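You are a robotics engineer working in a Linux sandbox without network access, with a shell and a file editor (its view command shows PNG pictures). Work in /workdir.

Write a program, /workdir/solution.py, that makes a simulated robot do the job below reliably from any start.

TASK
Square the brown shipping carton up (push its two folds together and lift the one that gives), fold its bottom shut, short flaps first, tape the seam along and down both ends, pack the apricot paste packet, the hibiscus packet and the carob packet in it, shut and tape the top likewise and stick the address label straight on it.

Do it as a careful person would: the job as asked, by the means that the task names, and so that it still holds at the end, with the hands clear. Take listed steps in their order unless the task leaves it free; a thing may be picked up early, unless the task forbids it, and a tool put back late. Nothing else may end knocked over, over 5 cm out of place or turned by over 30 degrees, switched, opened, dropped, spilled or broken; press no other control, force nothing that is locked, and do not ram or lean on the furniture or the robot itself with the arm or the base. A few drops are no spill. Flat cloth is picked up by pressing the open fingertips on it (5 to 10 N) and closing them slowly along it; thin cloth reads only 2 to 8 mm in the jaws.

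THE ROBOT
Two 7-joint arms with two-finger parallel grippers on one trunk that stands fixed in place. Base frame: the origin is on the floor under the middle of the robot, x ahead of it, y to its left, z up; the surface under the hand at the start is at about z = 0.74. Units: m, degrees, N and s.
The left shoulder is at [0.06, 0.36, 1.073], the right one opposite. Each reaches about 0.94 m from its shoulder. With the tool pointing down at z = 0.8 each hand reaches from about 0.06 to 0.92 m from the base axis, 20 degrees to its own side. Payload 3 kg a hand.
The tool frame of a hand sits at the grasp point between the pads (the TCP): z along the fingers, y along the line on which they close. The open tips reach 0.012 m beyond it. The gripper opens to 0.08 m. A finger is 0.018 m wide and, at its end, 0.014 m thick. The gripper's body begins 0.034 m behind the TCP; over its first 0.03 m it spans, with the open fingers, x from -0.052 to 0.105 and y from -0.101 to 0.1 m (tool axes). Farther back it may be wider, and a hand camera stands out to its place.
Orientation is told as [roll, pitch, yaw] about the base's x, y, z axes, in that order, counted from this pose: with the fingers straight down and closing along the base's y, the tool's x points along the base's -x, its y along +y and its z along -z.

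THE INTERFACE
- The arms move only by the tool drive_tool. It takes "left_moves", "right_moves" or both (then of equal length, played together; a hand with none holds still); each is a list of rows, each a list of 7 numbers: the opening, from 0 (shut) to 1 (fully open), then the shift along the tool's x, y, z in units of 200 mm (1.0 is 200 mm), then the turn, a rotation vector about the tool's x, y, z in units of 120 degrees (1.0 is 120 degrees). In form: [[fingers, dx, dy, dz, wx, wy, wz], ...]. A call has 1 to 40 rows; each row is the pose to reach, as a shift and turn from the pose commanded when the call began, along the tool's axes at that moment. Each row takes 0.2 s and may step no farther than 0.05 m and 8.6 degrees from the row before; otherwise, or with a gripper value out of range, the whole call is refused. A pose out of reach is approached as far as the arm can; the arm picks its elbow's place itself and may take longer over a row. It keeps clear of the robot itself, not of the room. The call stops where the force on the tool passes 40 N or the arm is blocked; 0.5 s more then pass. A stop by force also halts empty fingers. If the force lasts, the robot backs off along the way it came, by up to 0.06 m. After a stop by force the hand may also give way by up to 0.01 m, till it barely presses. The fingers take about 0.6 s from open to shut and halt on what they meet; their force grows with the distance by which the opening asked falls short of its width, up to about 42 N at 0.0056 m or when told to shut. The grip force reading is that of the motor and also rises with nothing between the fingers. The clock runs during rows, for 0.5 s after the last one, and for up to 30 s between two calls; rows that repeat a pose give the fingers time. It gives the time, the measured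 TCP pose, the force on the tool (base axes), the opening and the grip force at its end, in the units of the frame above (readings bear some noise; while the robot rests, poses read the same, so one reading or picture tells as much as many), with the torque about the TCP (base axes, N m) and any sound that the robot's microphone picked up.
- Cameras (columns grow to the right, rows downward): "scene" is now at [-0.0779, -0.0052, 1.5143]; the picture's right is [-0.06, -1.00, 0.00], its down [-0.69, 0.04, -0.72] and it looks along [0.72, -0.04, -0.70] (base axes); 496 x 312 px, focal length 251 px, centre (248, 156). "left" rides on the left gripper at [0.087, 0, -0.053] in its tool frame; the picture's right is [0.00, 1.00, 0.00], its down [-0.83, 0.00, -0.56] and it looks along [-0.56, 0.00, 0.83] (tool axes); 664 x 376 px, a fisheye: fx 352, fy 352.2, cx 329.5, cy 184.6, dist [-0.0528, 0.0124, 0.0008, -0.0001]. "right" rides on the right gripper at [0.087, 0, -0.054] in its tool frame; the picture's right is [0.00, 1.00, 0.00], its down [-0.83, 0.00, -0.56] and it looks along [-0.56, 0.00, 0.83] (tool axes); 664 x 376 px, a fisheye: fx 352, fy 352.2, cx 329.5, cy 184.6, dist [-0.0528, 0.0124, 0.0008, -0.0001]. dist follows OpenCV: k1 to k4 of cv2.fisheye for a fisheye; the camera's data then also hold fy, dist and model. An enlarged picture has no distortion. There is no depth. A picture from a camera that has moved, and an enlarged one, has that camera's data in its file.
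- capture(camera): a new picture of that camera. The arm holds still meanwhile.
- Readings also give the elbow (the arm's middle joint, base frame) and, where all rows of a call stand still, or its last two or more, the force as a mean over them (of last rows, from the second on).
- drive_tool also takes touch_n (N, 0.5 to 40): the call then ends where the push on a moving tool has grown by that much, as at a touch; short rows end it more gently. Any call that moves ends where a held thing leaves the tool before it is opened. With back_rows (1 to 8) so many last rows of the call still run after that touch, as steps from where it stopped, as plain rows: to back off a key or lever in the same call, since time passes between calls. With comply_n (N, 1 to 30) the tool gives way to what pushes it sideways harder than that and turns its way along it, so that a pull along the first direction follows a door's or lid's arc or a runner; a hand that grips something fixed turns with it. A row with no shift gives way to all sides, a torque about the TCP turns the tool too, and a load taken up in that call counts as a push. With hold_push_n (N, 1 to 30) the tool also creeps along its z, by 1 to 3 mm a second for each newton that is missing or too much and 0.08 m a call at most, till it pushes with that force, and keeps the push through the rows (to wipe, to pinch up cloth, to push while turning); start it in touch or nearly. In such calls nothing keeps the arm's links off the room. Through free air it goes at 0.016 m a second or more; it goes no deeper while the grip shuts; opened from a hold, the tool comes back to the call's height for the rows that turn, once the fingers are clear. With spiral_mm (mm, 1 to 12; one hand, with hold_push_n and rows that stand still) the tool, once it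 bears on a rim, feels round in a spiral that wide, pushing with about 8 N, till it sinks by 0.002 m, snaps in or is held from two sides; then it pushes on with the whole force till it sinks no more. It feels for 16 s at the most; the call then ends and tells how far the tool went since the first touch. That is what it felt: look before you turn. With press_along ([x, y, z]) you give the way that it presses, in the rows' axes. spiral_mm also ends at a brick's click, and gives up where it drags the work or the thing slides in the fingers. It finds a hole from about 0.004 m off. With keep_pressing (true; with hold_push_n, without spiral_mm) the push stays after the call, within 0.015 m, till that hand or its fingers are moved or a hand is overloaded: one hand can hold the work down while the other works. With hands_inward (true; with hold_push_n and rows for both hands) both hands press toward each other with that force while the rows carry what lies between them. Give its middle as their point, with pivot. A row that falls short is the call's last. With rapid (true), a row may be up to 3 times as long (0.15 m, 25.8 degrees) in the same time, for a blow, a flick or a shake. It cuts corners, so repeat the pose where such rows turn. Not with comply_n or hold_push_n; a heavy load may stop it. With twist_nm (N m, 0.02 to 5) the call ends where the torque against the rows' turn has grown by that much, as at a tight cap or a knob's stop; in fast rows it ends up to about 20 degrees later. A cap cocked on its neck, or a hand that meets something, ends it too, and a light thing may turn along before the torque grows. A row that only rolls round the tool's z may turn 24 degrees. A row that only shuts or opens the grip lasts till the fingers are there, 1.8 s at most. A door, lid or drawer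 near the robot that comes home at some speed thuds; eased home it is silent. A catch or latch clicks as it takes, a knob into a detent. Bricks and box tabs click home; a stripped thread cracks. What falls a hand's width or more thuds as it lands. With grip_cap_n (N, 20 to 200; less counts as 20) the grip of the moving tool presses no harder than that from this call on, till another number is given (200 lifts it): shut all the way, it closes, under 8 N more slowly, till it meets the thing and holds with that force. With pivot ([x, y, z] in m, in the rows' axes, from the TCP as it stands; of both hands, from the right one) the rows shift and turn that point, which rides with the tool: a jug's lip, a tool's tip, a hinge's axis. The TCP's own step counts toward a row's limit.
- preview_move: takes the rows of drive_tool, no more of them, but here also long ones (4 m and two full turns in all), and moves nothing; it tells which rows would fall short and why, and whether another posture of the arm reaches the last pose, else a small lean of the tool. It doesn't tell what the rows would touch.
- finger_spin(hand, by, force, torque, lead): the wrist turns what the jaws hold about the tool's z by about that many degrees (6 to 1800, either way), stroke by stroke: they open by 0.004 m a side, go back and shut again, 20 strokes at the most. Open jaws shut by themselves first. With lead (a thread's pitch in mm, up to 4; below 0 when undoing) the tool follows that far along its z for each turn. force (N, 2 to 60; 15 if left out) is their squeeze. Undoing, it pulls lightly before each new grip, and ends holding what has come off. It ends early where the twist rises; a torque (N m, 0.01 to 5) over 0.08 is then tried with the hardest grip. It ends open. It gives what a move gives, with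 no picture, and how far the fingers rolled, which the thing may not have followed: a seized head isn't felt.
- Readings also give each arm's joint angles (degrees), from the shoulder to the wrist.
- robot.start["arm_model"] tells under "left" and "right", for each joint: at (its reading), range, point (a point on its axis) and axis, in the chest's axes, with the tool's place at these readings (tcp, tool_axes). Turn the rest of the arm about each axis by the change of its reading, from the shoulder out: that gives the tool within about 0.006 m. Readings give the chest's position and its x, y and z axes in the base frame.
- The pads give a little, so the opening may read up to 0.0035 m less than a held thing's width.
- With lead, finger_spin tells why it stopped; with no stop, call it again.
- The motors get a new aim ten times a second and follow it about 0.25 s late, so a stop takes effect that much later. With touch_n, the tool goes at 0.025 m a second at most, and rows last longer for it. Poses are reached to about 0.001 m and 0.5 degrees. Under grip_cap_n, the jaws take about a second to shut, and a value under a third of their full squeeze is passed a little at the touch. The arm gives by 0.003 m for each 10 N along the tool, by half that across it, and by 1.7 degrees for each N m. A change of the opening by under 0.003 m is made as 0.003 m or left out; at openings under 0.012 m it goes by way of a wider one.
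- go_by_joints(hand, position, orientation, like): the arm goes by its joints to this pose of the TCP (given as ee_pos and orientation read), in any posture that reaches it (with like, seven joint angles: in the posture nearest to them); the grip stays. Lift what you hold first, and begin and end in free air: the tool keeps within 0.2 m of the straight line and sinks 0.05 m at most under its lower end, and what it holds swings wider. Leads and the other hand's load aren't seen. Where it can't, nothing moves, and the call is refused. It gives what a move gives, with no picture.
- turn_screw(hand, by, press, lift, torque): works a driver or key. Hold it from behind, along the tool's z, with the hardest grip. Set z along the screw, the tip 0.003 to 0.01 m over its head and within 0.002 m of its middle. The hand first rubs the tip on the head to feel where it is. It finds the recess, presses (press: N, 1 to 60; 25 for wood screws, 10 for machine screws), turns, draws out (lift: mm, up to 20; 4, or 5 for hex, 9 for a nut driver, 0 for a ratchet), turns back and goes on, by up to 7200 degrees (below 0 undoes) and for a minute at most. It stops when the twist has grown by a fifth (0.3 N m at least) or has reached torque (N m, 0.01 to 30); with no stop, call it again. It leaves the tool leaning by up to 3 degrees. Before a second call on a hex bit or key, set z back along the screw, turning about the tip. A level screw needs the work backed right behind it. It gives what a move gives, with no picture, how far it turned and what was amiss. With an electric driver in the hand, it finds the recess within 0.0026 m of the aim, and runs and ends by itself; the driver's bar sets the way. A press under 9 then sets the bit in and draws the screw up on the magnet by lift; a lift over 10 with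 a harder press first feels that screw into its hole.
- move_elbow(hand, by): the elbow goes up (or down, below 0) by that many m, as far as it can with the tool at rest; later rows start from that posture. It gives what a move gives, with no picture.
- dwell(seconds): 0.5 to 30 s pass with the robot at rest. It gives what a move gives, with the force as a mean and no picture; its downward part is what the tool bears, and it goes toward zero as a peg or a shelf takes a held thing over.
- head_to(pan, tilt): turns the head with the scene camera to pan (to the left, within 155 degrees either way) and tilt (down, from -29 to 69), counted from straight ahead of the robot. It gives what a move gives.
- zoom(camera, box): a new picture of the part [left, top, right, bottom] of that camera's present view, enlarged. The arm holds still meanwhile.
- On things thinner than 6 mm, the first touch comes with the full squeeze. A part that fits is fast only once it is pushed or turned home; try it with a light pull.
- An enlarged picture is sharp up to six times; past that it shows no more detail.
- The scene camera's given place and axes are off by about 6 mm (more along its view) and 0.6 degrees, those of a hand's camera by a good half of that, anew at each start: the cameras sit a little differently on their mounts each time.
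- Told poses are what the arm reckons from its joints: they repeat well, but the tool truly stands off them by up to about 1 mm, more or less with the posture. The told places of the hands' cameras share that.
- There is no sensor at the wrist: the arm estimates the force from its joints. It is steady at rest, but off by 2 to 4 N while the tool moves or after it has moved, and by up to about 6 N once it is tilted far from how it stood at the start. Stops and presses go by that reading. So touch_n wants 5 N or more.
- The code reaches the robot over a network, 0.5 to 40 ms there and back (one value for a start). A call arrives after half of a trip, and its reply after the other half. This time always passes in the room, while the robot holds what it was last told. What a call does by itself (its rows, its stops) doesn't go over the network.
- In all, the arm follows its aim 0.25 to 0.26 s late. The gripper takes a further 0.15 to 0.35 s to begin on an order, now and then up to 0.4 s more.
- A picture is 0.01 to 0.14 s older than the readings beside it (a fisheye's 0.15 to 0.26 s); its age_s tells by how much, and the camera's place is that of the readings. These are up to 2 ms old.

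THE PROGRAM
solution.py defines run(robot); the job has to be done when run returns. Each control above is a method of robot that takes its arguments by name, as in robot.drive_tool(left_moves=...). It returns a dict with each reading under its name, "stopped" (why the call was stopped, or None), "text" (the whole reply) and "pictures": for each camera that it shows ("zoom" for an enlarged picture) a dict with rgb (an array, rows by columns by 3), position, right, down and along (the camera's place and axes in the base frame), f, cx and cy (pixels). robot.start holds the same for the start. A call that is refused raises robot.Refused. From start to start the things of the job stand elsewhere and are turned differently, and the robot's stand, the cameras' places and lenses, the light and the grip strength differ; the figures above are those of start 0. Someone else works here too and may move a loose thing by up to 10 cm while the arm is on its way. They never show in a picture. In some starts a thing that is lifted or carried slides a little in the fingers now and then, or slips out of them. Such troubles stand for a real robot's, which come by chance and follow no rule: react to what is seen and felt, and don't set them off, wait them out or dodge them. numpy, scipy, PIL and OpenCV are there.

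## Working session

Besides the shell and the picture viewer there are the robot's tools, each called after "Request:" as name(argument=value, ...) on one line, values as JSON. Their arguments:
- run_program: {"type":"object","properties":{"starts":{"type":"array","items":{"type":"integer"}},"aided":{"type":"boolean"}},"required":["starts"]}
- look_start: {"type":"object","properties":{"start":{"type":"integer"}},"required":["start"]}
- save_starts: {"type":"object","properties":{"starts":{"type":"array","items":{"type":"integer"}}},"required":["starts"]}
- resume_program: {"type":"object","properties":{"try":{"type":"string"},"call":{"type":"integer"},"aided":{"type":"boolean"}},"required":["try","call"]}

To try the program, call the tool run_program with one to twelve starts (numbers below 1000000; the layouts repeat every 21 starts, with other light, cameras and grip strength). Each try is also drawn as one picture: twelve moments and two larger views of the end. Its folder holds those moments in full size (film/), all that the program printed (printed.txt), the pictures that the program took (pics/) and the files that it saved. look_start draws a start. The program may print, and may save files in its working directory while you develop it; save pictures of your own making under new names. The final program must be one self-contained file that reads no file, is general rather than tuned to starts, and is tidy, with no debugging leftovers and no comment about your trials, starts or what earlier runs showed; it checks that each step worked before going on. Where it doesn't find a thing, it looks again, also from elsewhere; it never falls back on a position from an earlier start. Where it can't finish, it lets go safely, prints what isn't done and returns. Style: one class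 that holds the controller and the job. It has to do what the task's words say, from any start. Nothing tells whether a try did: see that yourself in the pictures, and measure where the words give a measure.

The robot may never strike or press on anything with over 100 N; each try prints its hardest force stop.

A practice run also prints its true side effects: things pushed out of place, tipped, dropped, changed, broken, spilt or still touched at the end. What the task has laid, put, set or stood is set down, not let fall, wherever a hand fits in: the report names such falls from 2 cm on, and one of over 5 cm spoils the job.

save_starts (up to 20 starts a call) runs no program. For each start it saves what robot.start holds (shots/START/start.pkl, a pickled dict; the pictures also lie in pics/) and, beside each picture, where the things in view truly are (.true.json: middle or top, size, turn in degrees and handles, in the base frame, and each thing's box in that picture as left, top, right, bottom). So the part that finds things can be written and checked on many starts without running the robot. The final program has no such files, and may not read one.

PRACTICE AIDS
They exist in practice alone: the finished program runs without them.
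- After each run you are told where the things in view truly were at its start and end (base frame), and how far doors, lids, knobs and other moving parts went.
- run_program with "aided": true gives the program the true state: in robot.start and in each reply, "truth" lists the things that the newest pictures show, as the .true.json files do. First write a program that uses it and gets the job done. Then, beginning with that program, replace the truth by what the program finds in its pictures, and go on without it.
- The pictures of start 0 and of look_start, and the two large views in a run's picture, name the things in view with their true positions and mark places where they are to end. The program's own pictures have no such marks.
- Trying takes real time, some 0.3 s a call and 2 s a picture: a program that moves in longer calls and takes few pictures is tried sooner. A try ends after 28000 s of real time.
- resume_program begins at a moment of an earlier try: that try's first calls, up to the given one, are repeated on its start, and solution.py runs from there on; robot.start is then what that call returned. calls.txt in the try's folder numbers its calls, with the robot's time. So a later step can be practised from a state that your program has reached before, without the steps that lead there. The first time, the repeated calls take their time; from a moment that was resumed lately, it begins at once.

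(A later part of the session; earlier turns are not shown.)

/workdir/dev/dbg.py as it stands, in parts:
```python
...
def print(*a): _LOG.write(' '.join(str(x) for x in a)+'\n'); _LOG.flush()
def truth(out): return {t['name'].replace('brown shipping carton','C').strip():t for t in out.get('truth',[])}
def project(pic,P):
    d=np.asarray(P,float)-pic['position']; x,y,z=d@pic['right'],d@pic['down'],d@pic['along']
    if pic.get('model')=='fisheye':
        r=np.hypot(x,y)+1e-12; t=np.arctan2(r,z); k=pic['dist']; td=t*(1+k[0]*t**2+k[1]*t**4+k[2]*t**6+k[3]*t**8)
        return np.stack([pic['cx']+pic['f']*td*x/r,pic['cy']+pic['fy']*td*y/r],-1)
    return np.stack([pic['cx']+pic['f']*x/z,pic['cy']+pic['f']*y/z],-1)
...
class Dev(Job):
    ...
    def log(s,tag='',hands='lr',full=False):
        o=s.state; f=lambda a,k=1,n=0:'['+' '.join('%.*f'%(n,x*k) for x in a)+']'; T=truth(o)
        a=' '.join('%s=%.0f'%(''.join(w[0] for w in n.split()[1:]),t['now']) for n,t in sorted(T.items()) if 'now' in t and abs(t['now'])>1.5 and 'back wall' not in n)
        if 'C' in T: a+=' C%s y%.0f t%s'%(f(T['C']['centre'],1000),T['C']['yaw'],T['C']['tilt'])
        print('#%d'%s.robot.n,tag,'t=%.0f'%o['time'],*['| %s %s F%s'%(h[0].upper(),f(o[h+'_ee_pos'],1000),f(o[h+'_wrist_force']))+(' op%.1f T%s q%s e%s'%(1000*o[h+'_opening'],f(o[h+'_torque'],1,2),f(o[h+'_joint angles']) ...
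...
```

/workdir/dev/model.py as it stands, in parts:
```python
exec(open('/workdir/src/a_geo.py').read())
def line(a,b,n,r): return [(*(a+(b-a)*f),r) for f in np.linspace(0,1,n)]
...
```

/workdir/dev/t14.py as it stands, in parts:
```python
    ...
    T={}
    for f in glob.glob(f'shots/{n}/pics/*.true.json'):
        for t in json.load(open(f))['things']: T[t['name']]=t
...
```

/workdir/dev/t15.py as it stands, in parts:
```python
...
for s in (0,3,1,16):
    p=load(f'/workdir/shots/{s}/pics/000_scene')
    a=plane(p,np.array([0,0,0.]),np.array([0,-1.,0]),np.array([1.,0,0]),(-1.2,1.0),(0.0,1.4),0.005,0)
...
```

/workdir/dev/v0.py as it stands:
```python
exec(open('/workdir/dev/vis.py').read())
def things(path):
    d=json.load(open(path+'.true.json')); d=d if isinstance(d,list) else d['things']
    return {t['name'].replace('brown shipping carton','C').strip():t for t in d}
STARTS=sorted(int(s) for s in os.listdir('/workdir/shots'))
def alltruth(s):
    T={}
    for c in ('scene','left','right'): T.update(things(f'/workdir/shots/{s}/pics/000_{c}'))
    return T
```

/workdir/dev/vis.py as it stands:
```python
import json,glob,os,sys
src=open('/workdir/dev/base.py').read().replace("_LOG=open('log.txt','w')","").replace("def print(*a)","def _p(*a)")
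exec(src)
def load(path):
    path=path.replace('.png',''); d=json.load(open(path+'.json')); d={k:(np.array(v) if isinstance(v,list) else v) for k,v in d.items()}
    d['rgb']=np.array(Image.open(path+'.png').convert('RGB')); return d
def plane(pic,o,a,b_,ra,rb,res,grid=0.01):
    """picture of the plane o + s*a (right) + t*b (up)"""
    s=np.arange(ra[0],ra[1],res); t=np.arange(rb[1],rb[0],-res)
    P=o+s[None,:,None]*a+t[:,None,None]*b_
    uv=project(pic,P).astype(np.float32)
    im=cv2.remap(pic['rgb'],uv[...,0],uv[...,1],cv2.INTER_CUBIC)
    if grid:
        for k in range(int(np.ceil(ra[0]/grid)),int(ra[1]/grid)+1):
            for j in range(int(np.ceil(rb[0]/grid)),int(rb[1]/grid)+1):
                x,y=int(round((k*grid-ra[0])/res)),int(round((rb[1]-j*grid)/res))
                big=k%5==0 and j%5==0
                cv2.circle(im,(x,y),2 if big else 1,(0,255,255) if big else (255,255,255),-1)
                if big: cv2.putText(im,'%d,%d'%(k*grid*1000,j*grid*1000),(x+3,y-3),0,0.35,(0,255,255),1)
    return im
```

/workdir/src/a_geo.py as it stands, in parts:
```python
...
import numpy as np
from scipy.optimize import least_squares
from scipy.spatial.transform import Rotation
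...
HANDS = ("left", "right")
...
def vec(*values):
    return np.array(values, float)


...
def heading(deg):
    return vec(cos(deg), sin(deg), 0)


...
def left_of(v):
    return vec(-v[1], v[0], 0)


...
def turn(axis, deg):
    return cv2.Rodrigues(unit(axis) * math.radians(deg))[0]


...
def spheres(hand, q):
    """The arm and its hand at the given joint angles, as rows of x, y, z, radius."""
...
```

View /workdir/tmp/a.png

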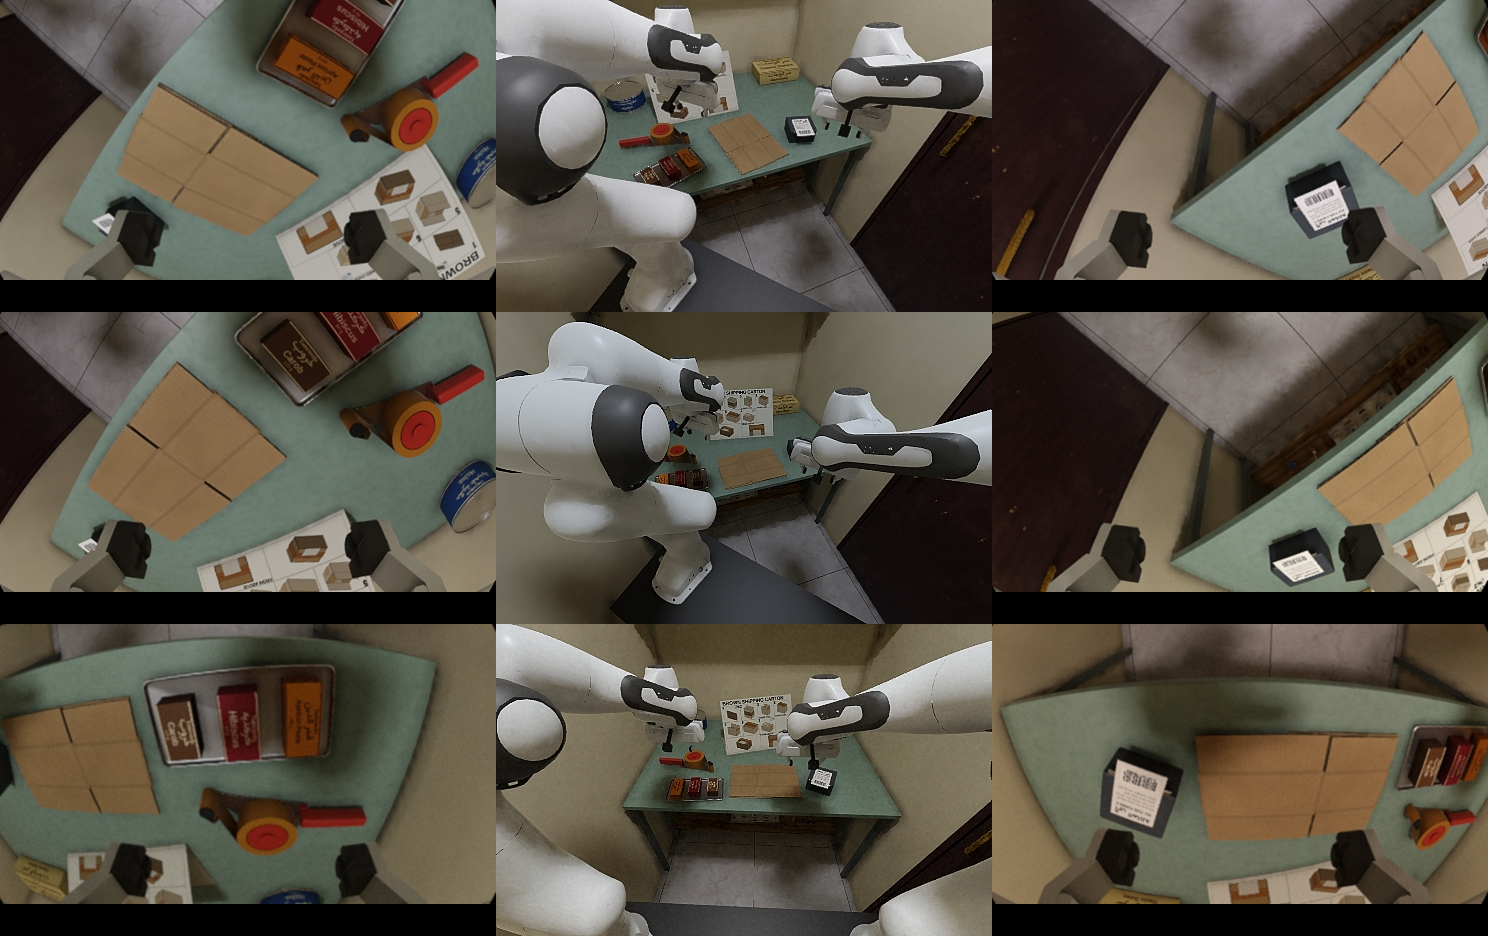

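```bash
cd /workdir; cat > dev/t18.py <<'E'
exec(open('/workdir/dev/v0.py').read())
def feats(rgb):
    L=np.log(cv2.GaussianBlur(rgb.astype(np.float32),(0,0),0.8)+5)
    return np.stack([L[...,0]-L[...,1],L[...,2]-L[...,1],L.mean(-1)],-1)
def ref(F):
    f=F.reshape(-1,3); f=f[(f[:,2]>3.6)&(f[:,1]<0.15)]
    m=np.median(f[f[:,0]<np.percentile(f[:,0],4)],0)
    for _ in range(4): m=np.median(f[np.hypot(*(f[:,:2]-m[:2]).T)<0.07],0)
    return m
def samp(pic,F,c,yaw,la,lb,z):
    a=heading(yaw); b=left_of(a); P=np.array([vec(c[0],c[1],z)+s*a+t*b for s in np.linspace(*la,12) for t in np.linspace(*lb,8)])
    if ((P-pic['position'])@pic['along']).min()<0.05: return
    uv=np.round(project(pic,P)).astype(int); H,W=F.shape[:2]
    if uv.min()<0 or uv[:,0].max()>=W or uv[:,1].max()>=H*(0.7 if W>500 else 1): return
    return F[uv[:,1],uv[:,0]]
S={}; refs=[]
for s in STARTS:
    T=alltruth(s)
    for c in ('scene','left','right'):
        pic=load(f'shots/{s}/pics/000_{c}'); F=feats(pic['rgb']); m=ref(F); refs.append(m); F=F-m
        V=things(f'shots/{s}/pics/000_{c}')
        for n,key,la,lb,z in (('carton','C',(-0.07,0.2),(-0.09,0.09),0.75),('apricot','apricot paste packet',(-.04,.04),(-.016,.016),0.774),('hibiscus','hibiscus packet',(-.04,.04),(-.016,.016),0.784),('carob','carob packet',(-.035,.035),(-.016,.016),0.78),('label','address label',(-.028,.028),(-.045,.045),0.815),('handle','red tape gun',(-.14,-.05),(-.02,-.012),0.783),('hub','red tape gun',(.022,.052),(-.009,.021),0.797),('roll','red tape gun',(.027,.047),(.049,.054),0.794),('feeder','label feeder',(-.055,-.048),(-.04,.04),0.815)):
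            if key in V and c!='scene':
                x=samp(pic,F,V[key]['centre'],V[key]['yaw'],la,lb,z)
                if x is not None: S.setdefault(n,[]).append(np.percentile(x,[20,50,80],axis=0))
np.set_printoptions(precision=2,suppress=True,linewidth=200)
print(np.percentile(refs,[0,10,50,90,100],axis=0))
for n,x in S.items():
    x=np.array(x); print(n,len(x),'med',np.median(x[:,1],0),'between10-90',np.percentile(x[:,1],10,axis=0),np.percentile(x[:,1],90,axis=0),'within',np.median(x[:,0],0),np.median(x[:,2],0))
E
python3 dev/t18.py; cat shots/0/pics/000_left.json | tr -d ' \n'; echo; ls runs/041_start0/pics | head -30
```

```text
{"position":[0.4914,0.3646,1.0687],"right":[0.0002,1.0,-0.001],"down":[0.8279,0.0004,0.5608],"along":[0.5608,-0.0009,-0.8279],"f":352.0,"cx":329.5,"cy":184.6,"fy":352.2,"dist":[-0.0528,0.0124,0.0008,-0.0001],"model":"fisheye","age_s":0.155}
489_scene.json
489_scene.png
505_left.json
505_left.png
506_zoom.json
506_zoom.png
508_left.json
508_left.png
509_zoom.json
509_zoom.png
512_left.json
512_left.png
513_zoom.json
513_zoom.png
516_left.json
516_left.png
517_zoom.json
517_zoom.png
519_left.json
519_left.png
520_zoom.json
520_zoom.png
522_left.json
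522_left.png
523_zoom.json
523_zoom.png
541_left.json
541_left.png
542_zoom.json
542_zoom.pngTraceback (most recent call last):
  File "/workdir/dev/t18.py", line 24, in <module>
    x=samp(pic,F,V[key]['centre'],V[key]['yaw'],la,lb,z)
  File "/workdir/dev/t18.py", line 11, in samp
    a=heading(yaw); b=left_of(a); P=np.array([vec(c[0],c[1],z)+s*a+t*b for s in np.linspace(*la,12) for t in np.linspace(*lb,8)])
      ^^^^^^^
NameError: name 'heading' is not defined
```

```bash
cd /workdir; cat > dev/v0.py <<'E'
import json,glob,os,sys,pickle,time
from PIL import Image
exec(open('/workdir/src/a_geo.py').read())
np.set_printoptions(precision=3,suppress=True,linewidth=200)
def load(path):
    path=path.replace('.png',''); d=json.load(open(path+'.json')); d={k:(np.array(v) if isinstance(v,list) else v) for k,v in d.items()}
    d['rgb']=np.array(Image.open(path+'.png').convert('RGB')); return d
def things(path):
    d=json.load(open(path+'.true.json')); d=d if isinstance(d,list) else d['things']
    return {t['name'].replace('brown shipping carton','C').strip():t for t in d}
STARTS=sorted(int(s) for s in os.listdir('/workdir/shots'))
def alltruth(s):
    T={}
    for c in ('scene','left','right'): T.update(things(f'/workdir/shots/{s}/pics/000_{c}'))
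    return T
def project(pic,P):
    d=np.asarray(P,float)-pic['position']; x,y,z=d@pic['right'],d@pic['down'],d@pic['along']
    if pic.get('model')=='fisheye':
        r=np.hypot(x,y)+1e-12; t=np.arctan2(r,z); k=pic['dist']; td=t*(1+k[0]*t**2+k[1]*t**4+k[2]*t**6+k[3]*t**8)
        return np.stack([pic['cx']+pic['f']*td*x/r,pic['cy']+pic['fy']*td*y/r],-1)
    return np.stack([pic['cx']+pic['f']*x/z,pic['cy']+pic['f']*y/z],-1)
E
python3 dev/t18.py;  cat runs/041_start0/pics/506_zoom.json | tr -d ' \n'; ls runs/041_start0
```

```text
[[-0.22 -0.2   4.44]
 [-0.19 -0.14  4.59]
 [-0.14 -0.09  4.76]
 [-0.09 -0.04  4.91]
 [-0.04 -0.02  5.02]]
apricot 25 med [ 0.62 -1.11 -0.37] between10-90 [ 0.53 -1.16 -0.9 ] [ 0.84 -0.99 -0.19] within [ 0.61 -1.18 -0.54] [ 0.67 -1.01 -0.25]
hibiscus 26 med [ 1.2   0.12 -0.59] between10-90 [ 0.73  0.02 -0.87] [ 1.42  0.24 -0.27] within [ 0.63  0.08 -0.73] [ 1.47  0.29 -0.07]
carob 32 med [ 0.49 -0.25 -0.55] between10-90 [ 0.38 -0.41 -1.21] [ 0.59 -0.18 -0.33] within [ 0.34 -0.34 -0.7 ] [ 0.59 -0.14 -0.11]
carton 15 med [ 0.36 -0.26 -0.04] between10-90 [ 0.32 -0.28 -0.11] [ 0.39 -0.24 -0.02] within [ 0.34 -0.29 -0.08] [ 0.38 -0.25 -0.02]
label 12 med [0.15 0.07 0.46] between10-90 [0.12 0.05 0.27] [0.17 0.09 0.56] within [0.14 0.07 0.27] [0.15 0.08 0.52]
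feeder 12 med [ 0.08  0.16 -0.6 ] between10-90 [ 0.07 -0.04 -1.39] [ 0.15  0.18 -0.54] within [ 0.07  0.15 -0.61] [ 0.1   0.17 -0.59]
handle 5 med [ 1.34 -0.1  -0.62] between10-90 [ 1.01 -0.12 -0.66] [ 1.41 -0.07 -0.45] within [ 1.29 -0.12 -0.66] [ 1.39 -0.07 -0.57]
hub 6 med [ 1.43 -0.12 -0.7 ] between10-90 [ 1.38 -0.14 -0.72] [ 1.47 -0.1  -0.67] within [ 1.41 -0.13 -0.79] [ 1.46 -0.11 -0.67]
roll 5 med [ 0.59 -0.76 -0.42] between10-90 [ 0.43 -0.96 -0.56] [ 0.76 -0.5  -0.24] within [ 0.57 -0.84 -0.46] [ 0.62 -0.65 -0.4 ]
{"position":[0.6203,0.3222,0.8936],"right":[1.0,-0.0019,-0.0074],"down":[0.0063,-0.3491,0.9371],"along":[-0.0043,-0.9371,-0.3491],"f":1195.7,"cx":78.3,"cy":-39.4,"age_s":0.166}calls.txt
film
film.png
log.txt
pics
printed.txt
s.png
solution.py
```

```bash
cd /workdir; cat > src/a_see.py <<'E'


TABLE, TABLE_WIDTH, TABLE_DEPTH = 0.74, 1.25, 0.85
HALF_LONG, HALF_WIDE, WALL, FLAP, BOARD = 0.105, 0.07, 0.101, 0.07, 0.0035
CUBE = np.array([(x, y, z) for x in (-1, 1) for y in (-1, 1) for z in (-1, 1)], float)

# Colours as log(red / green), log(blue / green) and log(brightness), each counted from the table's own.
PALETTE = {"table": [(0, 0, 0), (0, -0.02, -0.6)],
           "grey": [(0.15, 0.08, -0.15)],
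           "white": [(0.15, 0.07, 0.5)],
           "dark": [(0.09, 0.15, -0.75), (0.12, 0.05, -1.4)],
           "brown": [(0.36, -0.26, -0.1), (0.48, -0.3, -0.8)],
           "orange": [(0.64, -1.1, -0.4), (0.59, -0.76, -0.45)],
           "red": [(1.35, -0.1, -0.6), (1.0, 0.12, -0.5)]}


def project(picture, points):
    d = points - picture["position"]
    x, y, z = d @ picture["right"], d @ picture["down"], d @ picture["along"]
    scale = 1 / np.maximum(z, 1e-3)
    if picture.get("model") == "fisheye":
        r = np.hypot(x, y) + 1e-9
        angle = np.arctan2(r, z)
        scale = angle * np.polyval([*picture["dist"][::-1], 1], angle ** 2) / r
    return np.stack([picture["cx"] + picture["f"] * x * scale, picture["cy"] + picture.get("fy", picture["f"]) * y * scale], -1)


def tints(rgb):
    logs = np.log(cv2.GaussianBlur(rgb.astype(np.float32), (0, 0), 0.9) + 5)
    return np.dstack([logs[..., 0] - logs[..., 1], logs[..., 2] - logs[..., 1], logs.mean(2)])


def table_tint(picture):
    """The table is the largest greenish surface in view."""
    pixels = tints(picture["rgb"]).reshape(-1, 3)
    pixels = pixels[(pixels[:, 2] > 3.6) & (pixels[:, 1] < 0.15)]
    tint = np.median(pixels[pixels[:, 0] < np.percentile(pixels[:, 0], 4)], 0)
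    for _ in range(4):
        tint = np.median(pixels[np.hypot(*(pixels - tint)[:, :2].T) < 0.07], 0)
    return tint


def chart(picture, tint, blind, centre, span, pitch):
    """A picture redrawn on the level plane through centre: for each colour +1 where it shows, -1 where another does,
    and 0 where nothing is seen or the spheres in blind are in the way."""
    steps, eye = np.arange(-span, span, pitch), np.asarray(picture["position"])
    points = centre + steps[None, :, None] * X + steps[:, None, None] * Y
    pixels = project(picture, points).astype(np.float32)
    seen = cv2.remap(np.ones(picture["rgb"].shape[:2], np.float32), pixels, None, cv2.INTER_NEAREST)
    rays = (points - eye).astype(np.float32)
    rays /= np.linalg.norm(rays, axis=2, keepdims=True)
    for *ball, radius in blind:
        seen[rays @ (ball - eye) > math.sqrt(max(1e-6, (ball - eye) @ (ball - eye) - radius ** 2))] = 0
    shades = cv2.remap(tints(picture["rgb"]), pixels, None, cv2.INTER_LINEAR) - np.float32(tint)
    apart = {colour: np.min([np.linalg.norm((shades - np.float32(sample)) * np.float32((1, 1, 0.3)), axis=2) for sample in samples], 0)
             for colour, samples in PALETTE.items()}
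    best, second = np.sort(list(apart.values()), 0)[:2]
    shows = {colour: seen * np.tanh((np.where(d > best, best, second) - d) / 0.06) for colour, d in apart.items()}
    return {"eye": eye, "corner": centre - (span, span, 0), "pitch": pitch, "seen": seen, **shows}


def stencils(view, parts):
    """For each colour the pixels of a chart that convex parts (colour, corners) cover; later parts hide earlier ones."""
    canvas, colours = np.zeros(view["seen"].shape, np.uint8), list(PALETTE)
    for colour, corners in parts:
        rays = corners - view["eye"]
        cast = view["eye"] - view["corner"] + rays * ((view["corner"][2] - view["eye"][2]) / rays[:, 2:])
        outline = cv2.convexHull(np.round(cast[:, :2] * 16 / view["pitch"]).astype(np.int32))
        cv2.fillConvexPoly(canvas, outline, 1 + colours.index(colour), shift=4)
    return {colour: (canvas == 1 + colours.index(colour)).view(np.uint8) for colour in dict(parts)}


def agreement(views, parts, what=None):
    """The area over which the charts show the parts' colours, less that over which they show others."""
    return sum(cv2.mean(view[what or colour], mask)[0] * cv2.countNonZero(mask) * view["pitch"] ** 2
               for view in views for colour, mask in stencils(view, parts).items())


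def fit(views, model, guess, steps):
    """The values near a guess at which a model agrees best with the charts."""
    for scale in (1, 0.4):
        simplex = np.vstack([guess, guess + scale * np.diag(steps)]) / steps
        guess = steps * minimize(lambda values: -agreement(views, model(*values * steps)), simplex[0], method="Nelder-Mead",
                                 options={"initial_simplex": simplex, "xatol": 0.02, "fatol": 1, "maxfev": 400}).x
    return guess


def block(x, y, yaw, middle, half):
    """Corners of a block whose middle is given in the frame that stands on the table at x, y, turned by yaw."""
    return vec(x, y, TABLE) + (CUBE * half + middle) @ turn(Z, yaw).T


def table_model(x, y, yaw):
    return [("table", block(x, y, yaw, (TABLE_DEPTH / 2, 0, -0.01), (TABLE_DEPTH / 2, TABLE_WIDTH / 2, 0.01)))]
E
sed -i 's/from scipy.optimize import least_squares/from scipy.optimize import minimize/' src/a_geo.py
cat >> dev/v0.py <<'E'
exec(open('/workdir/src/a_see.py').read())
COL={'table':(0,160,0),'grey':(128,128,128),'white':(255,255,255),'dark':(40,40,90),'brown':(170,120,70),'orange':(255,150,0),'red':(220,0,0)}
def paint(view,parts=None):
    im=np.zeros((*view['seen'].shape,3),np.uint8)
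    for c in PALETTE: im[view[c]>0]=COL[c]
    if parts:
        for m in stencils(view,parts).values(): cv2.drawContours(im,cv2.findContours(m,cv2.RETR_LIST,cv2.CHAIN_APPROX_NONE)[0],-1,(0,255,255),1)
    return np.ascontiguousarray(im.transpose(1,0,2)[::-1,::-1])
def sheet(ims,cols,W=None,out='/workdir/tmp/a.png'):
    ims=[Image.fromarray(i) for i in ims]
    if W: ims=[i.resize((W,W*i.size[1]//i.size[0])) for i in ims]
    w,h=max(i.size[0] for i in ims),max(i.size[1] for i in ims); m=Image.new('RGB',(w*cols,h*((len(ims)+cols-1)//cols)))
    for k,i in enumerate(ims): m.paste(i,(k%cols*w,k//cols*h))
    m.save(out)
E
cat > dev/t19.py <<'E'
exec(open('/workdir/dev/v0.py').read())
ims=[]
for s in range(21):
    st=pickle.load(open(f'shots/{s}/start.pkl','rb')); t0=time.time()
    arms={h:spheres(h,vec(*st[h+'_joint angles'])) for h in HANDS}
    views=[]
    for c,pic in st['pictures'].items():
        blind=np.vstack([a+(0,0,0,0.015) if h!=c else a[-3:-1] for h,a in arms.items()])
        views.append(chart(pic,table_tint(pic),blind,vec(0.8,0,TABLE),1.2,0.01))
    rows,cols=np.nonzero(sum(v['table'] for v in views)>0.5); mid=views[0]['corner']+0.01*vec(np.median(cols),np.median(rows),0)
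    seeds=[(*(mid-heading(a)*0.35)[:2],a) for a in range(-60,61,30)]
    r=max((fit(views,table_model,vec(*g),vec(0.08,0.08,10)) for g in seeds),key=lambda g:agreement(views,table_model(*g)))
    f=heading(r[2]); print(s,r,'front %.3f left %.3f'%(r[:2]@f[:2],r[:2]@left_of(f)[:2]+0.625),'q %.2f'%(agreement(views,table_model(*r))/agreement(views,table_model(*r),'seen')),'%.1fs'%(time.time()-t0))
    if s in(0,1,4,7,9): ims+=[paint(v,table_model(*r)) for v in views]
sheet(ims,6)
E
python3 dev/t19.py
```

```text
0 [ 0.553 -0.091  0.116] front 0.553 left 0.533 q 0.11 0.5s
1 [ 0.48   0.275 46.965] front 0.529 left 0.462 q 0.04 0.5s
2 [ 0.561 -0.04   0.001] front 0.561 left 0.585 q 0.08 0.5s
3 [ 0.554 -0.097  0.06 ] front 0.554 left 0.527 q 0.10 0.5s
4 [  0.087   1.366 -14.693] front -0.263 left 1.968 q 0.36 0.5s
5 [ 0.604 -0.047 -0.064] front 0.604 left 0.579 q 0.06 0.5s
6 [ 0.554 -0.095 -0.006] front 0.554 left 0.530 q -0.02 0.4s
7 [ 0.553 -0.087 -0.16 ] front 0.554 left 0.539 q 0.11 0.5s
8 [ 0.543 -0.095  0.09 ] front 0.542 left 0.529 q 0.08 0.5s
9 [0.56  0.004 0.516] front 0.560 left 0.624 q 0.01 0.5s
10 [ 0.565 -0.081  0.025] front 0.565 left 0.543 q 0.08 0.5s
11 [ 0.554 -0.082  0.094] front 0.553 left 0.542 q 0.10 0.5s
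12 [0.533 0.008 0.187] front 0.533 left 0.631 q 0.12 0.5s
13 [ 0.549 -0.035  0.522] front 0.549 left 0.585 q 0.10 0.5s
14 [0.554 0.009 0.079] front 0.554 left 0.634 q 0.09 0.5s
15 [ 0.553 -0.08   0.072] front 0.553 left 0.544 q -0.06 0.5s
16 [ 0.212  1.083 59.161] front 1.039 left 0.998 q 0.53 0.5s
17 [ 0.562 -0.035 -0.087] front 0.563 left 0.591 q 0.11 0.5s
18 [0.553 0.019 0.103] front 0.553 left 0.643 q 0.09 0.5s
19 [ 0.553 -0.092  0.187] front 0.553 left 0.531 q 0.08 0.5s
20 [ 0.551 -0.097  0.835] front 0.549 left 0.520 q 0.09 0.5s
```

View /workdir/tmp/a.png

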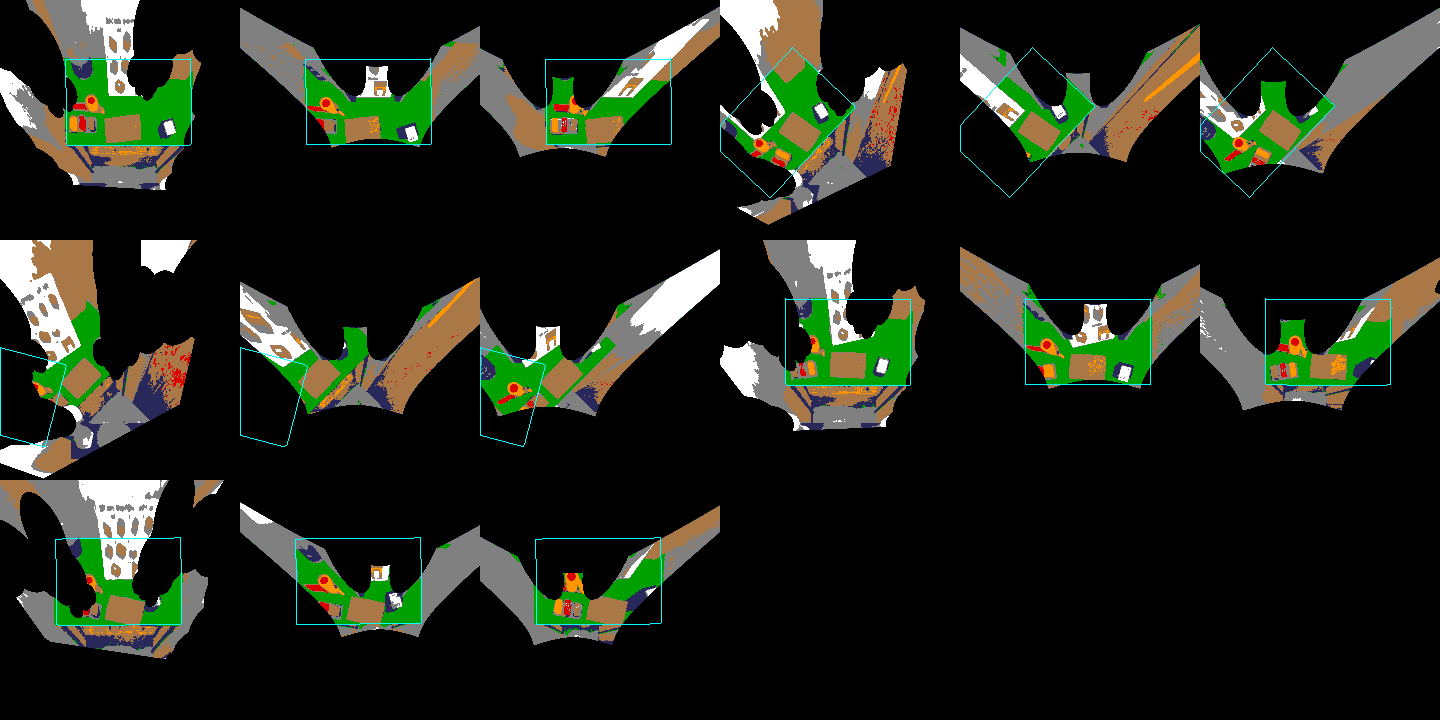

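```bash
cd /workdir; sed -n 1,60p runs/041_start0/calls.txt | cut -c1-90 | awk 'NR<45' ; tail -3 runs/041_start0/calls.txt | cut -c1-100; cat runs/041_start0/printed.txt | head -5
```

```text
1 0.9 s drive_tool
2 2.8 s go_by_joints
3 3.6 s drive_tool
4 5.9 s go_by_joints
5 7.4 s drive_tool
6 9.3 s drive_tool
7 10.9 s drive_tool
8 12.6 s drive_tool
9 13.6 s drive_tool
10 15.5 s drive_tool
11 18.4 s go_by_joints
12 18.4 s capture
13 19.2 s drive_tool
14 21.4 s go_by_joints
15 24.2 s go_by_joints
16 25.7 s drive_tool
17 27.1 s drive_tool
18 29.0 s drive_tool
19 35.1 s drive_tool
20 37.5 s drive_tool
21 38.4 s drive_tool
22 40.7 s drive_tool
23 44.8 s drive_tool
24 50.3 s dwell
25 54.3 s drive_tool
26 55.0 s drive_tool
27 55.1 s capture
28 55.1 s zoom
29 56.6 s drive_tool
30 60.6 s go_by_joints
31 67.9 s go_by_joints
32 69.8 s drive_tool
33 71.5 s drive_tool
34 75.5 s drive_tool
35 76.8 s drive_tool
36 78.5 s drive_tool
37 78.6 s capture
38 78.6 s zoom
39 80.4 s drive_tool
40 83.2 s go_by_joints
41 85.8 s go_by_joints
42 87.1 s drive_tool
43 92.1 s drive_tool
44 98.6 s dwell
474 830.9 s go_by_joints
475 831.0 s capture
476 831.0 s zoom
```

```bash
cd /workdir; python3 - <<'E'
exec(open('/workdir/dev/v0.py').read())
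ims=[]
for s,c,n,z in ((2,'right','label feeder',0.8),(8,'right','label feeder',0.8),(2,'left','red tape gun',0.78),(2,'left','packet tray',0.78),(0,'right','C',0.75),(4,'left','C',0.75)):
    pic=load(f'shots/{s}/pics/000_{c}'); T=alltruth(s)[n]; a=heading(T['yaw']); b=left_of(a); o=vec(*T['centre'][:2],z)+(0.07*a if n=='C' else 0)
    r=0.1 if 'feeder' in n else 0.19
    st=np.linspace(-r,r,300); P=o+st[None,:,None]*a-st[:,None,None]*b
    ims.append(cv2.remap(pic['rgb'],project(pic,P).astype(np.float32),None,cv2.INTER_CUBIC))
sheet(ims,6,240)
print(alltruth(2)['label feeder'],alltruth(2)['address label'],alltruth(2)['red tape gun'])
E
```

```text
{'name': 'label feeder', 'centre': [0.727, -0.342, 0.777], 'size': [0.12, 0.118, 0.075], 'yaw': -114.0, 'tilt': 0, 'foot_top_z': [0.74, 0.815], 'box': [141, 165, 259, 291]} {'name': 'address label', 'centre': [0.703, -0.332, 0.815], 'size': [0.076, 0.114, 0.0], 'yaw': -114.0, 'tilt': 0, 'foot_top_z': [0.814, 0.816], 'box': [157, 183, 237, 274]} {'name': 'red tape gun', 'centre': [0.871, 0.351, 0.769], 'size': [0.307, 0.125, 0.058], 'yaw': -93.0, 'tilt': 0, 'foot_top_z': [0.74, 0.798], 'handles': [[0.859, 0.446, 0.769]], 'box': [544, 230, 650, 310]}
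```

View /workdir/tmp/a.png

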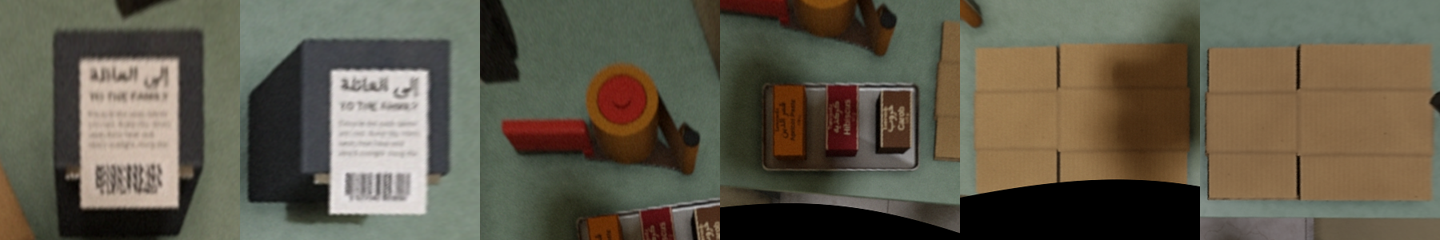

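```bash
cd /workdir; python3 - <<'E'
exec(open('/workdir/dev/v0.py').read())
for r in sorted(glob.glob('runs/0[0-4]*'))[::2]:
    o=[]
    for f in sorted(glob.glob(r+'/pics/*.png'))[:6]:
        p=load(f); o.append('%s%s'%(os.path.basename(f)[4:6],np.round(table_tint(p),2)))
    if o: print(r[5:8],' '.join(o))
E
```

```text
002 le[-0.08 -0.14  4.82] ri[-0.09 -0.13  4.81] sc[-0.09 -0.14  4.86] sc[-0.09 -0.14  4.87] zo[-0.09 -0.14  4.85] sc[-0.09 -0.14  4.87]
005 le[-0.08 -0.14  4.82] ri[-0.09 -0.13  4.81] sc[-0.09 -0.14  4.86] sc[-0.09 -0.14  4.87] zo[-0.09 -0.12  4.93] sc[-0.09 -0.14  4.87]
007 le[-0.08 -0.14  4.82] ri[-0.09 -0.13  4.81] sc[-0.09 -0.14  4.86] sc[-0.09 -0.13  4.87] zo[-0.08 -0.12  5.05] sc[-0.09 -0.14  4.86]
009 le[-0.08 -0.14  4.82] ri[-0.09 -0.13  4.81] sc[-0.09 -0.14  4.86] sc[-0.09 -0.14  4.86] sc[-0.09 -0.15  4.84] zo[-0.09 -0.12  4.91]
011 le[-0.08 -0.14  4.82] ri[-0.09 -0.13  4.81] sc[-0.09 -0.14  4.86] sc[-0.09 -0.14  4.86] sc[-0.09 -0.14  4.86] zo[-0.08 -0.13  5.  ]
013 zo[-0.09 -0.12  4.98] sc[-0.09 -0.14  4.87] sc[-0.09 -0.13  4.87] sc[-0.09 -0.13  4.87]
015 sc[-0.09 -0.13  4.87] sc[-0.09 -0.13  4.87] le[-0.08 -0.15  4.86] sc[-0.09 -0.14  4.88] ri[-0.08 -0.12  4.78] le[-0.08 -0.15  4.76]
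017 sc[-0.09 -0.14  4.85] sc[-0.09 -0.14  4.85] ri[-0.09 -0.14  4.67] zo[ 0.09 -0.2   5.  ] ri[-0.09 -0.14  4.7 ] zo[ 0.08 -0.19  5.02]
019 le[-0.08 -0.14  4.82] ri[-0.09 -0.13  4.81] sc[-0.09 -0.14  4.86] sc[-0.09 -0.14  4.86] zo[-0.09 -0.13  4.91] sc[-0.09 -0.13  4.87]
021 le[-0.08 -0.14  4.82] ri[-0.09 -0.13  4.81] sc[-0.09 -0.14  4.86] sc[-0.09 -0.14  4.87] sc[-0.09 -0.14  4.85] zo[-0.09 -0.12  4.98]
023 sc[-0.09 -0.14  4.87] le[-0.08 -0.15  4.8 ]
025 zo[-0.08 -0.14  4.8 ] sc[-0.09 -0.13  4.89] zo[-0.09 -0.13  4.89] sc[-0.09 -0.14  4.85] zo[-0.09 -0.13  4.87] sc[-0.09 -0.14  4.86]
027 zo[-0.08 -0.12  5.05] sc[-0.09 -0.13  4.9 ] zo[-0.09 -0.14  4.88] sc[-0.09 -0.14  4.88] zo[-0.09 -0.16  4.8 ] sc[-0.09 -0.14  4.89]
029 zo[-0.09 -0.15  4.76] sc[-0.09 -0.14  4.87] sc[-0.09 -0.14  4.87] zo[-0.09 -0.13  4.91] sc[-0.09 -0.13  4.89] zo[-0.09 -0.12  4.9 ]
031 sc[-0.09 -0.14  4.85] sc[-0.09 -0.14  4.85] sc[-0.09 -0.14  4.85] sc[-0.09 -0.14  4.85] le[-0.08 -0.13  4.98] zo[ 0.1  -0.21  4.81]
033 sc[-0.09 -0.14  4.85] sc[-0.09 -0.15  4.83] zo[-0.09 -0.12  4.93] sc[-0.09 -0.14  4.86] sc[-0.09 -0.14  4.86] zo[-0.09 -0.13  4.92]
035 sc[-0.09 -0.13  4.9 ] zo[-0.09 -0.13  4.88] sc[-0.09 -0.14  4.88] zo[-0.09 -0.12  4.93] ri[-0.08 -0.12  4.83] zo[-0.07 -0.09  4.91]
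037 sc[-0.09 -0.13  4.9 ] sc[-0.09 -0.14  4.87] zo[-0.08 -0.11  5.04]
039 sc[-0.09 -0.14  4.88] sc[-0.09 -0.14  4.88] sc[-0.09 -0.14  4.85] zo[-0.09 -0.12  4.91] sc[-0.09 -0.14  4.88] zo[-0.09 -0.12  4.92]
041 sc[-0.09 -0.14  4.88] le[-0.08 -0.12  5.  ] zo[ 0.07 -0.08  4.82] le[-0.07 -0.12  5.05] zo[ 0.05 -0.06  4.99] le[-0.07 -0.12  4.98]
```

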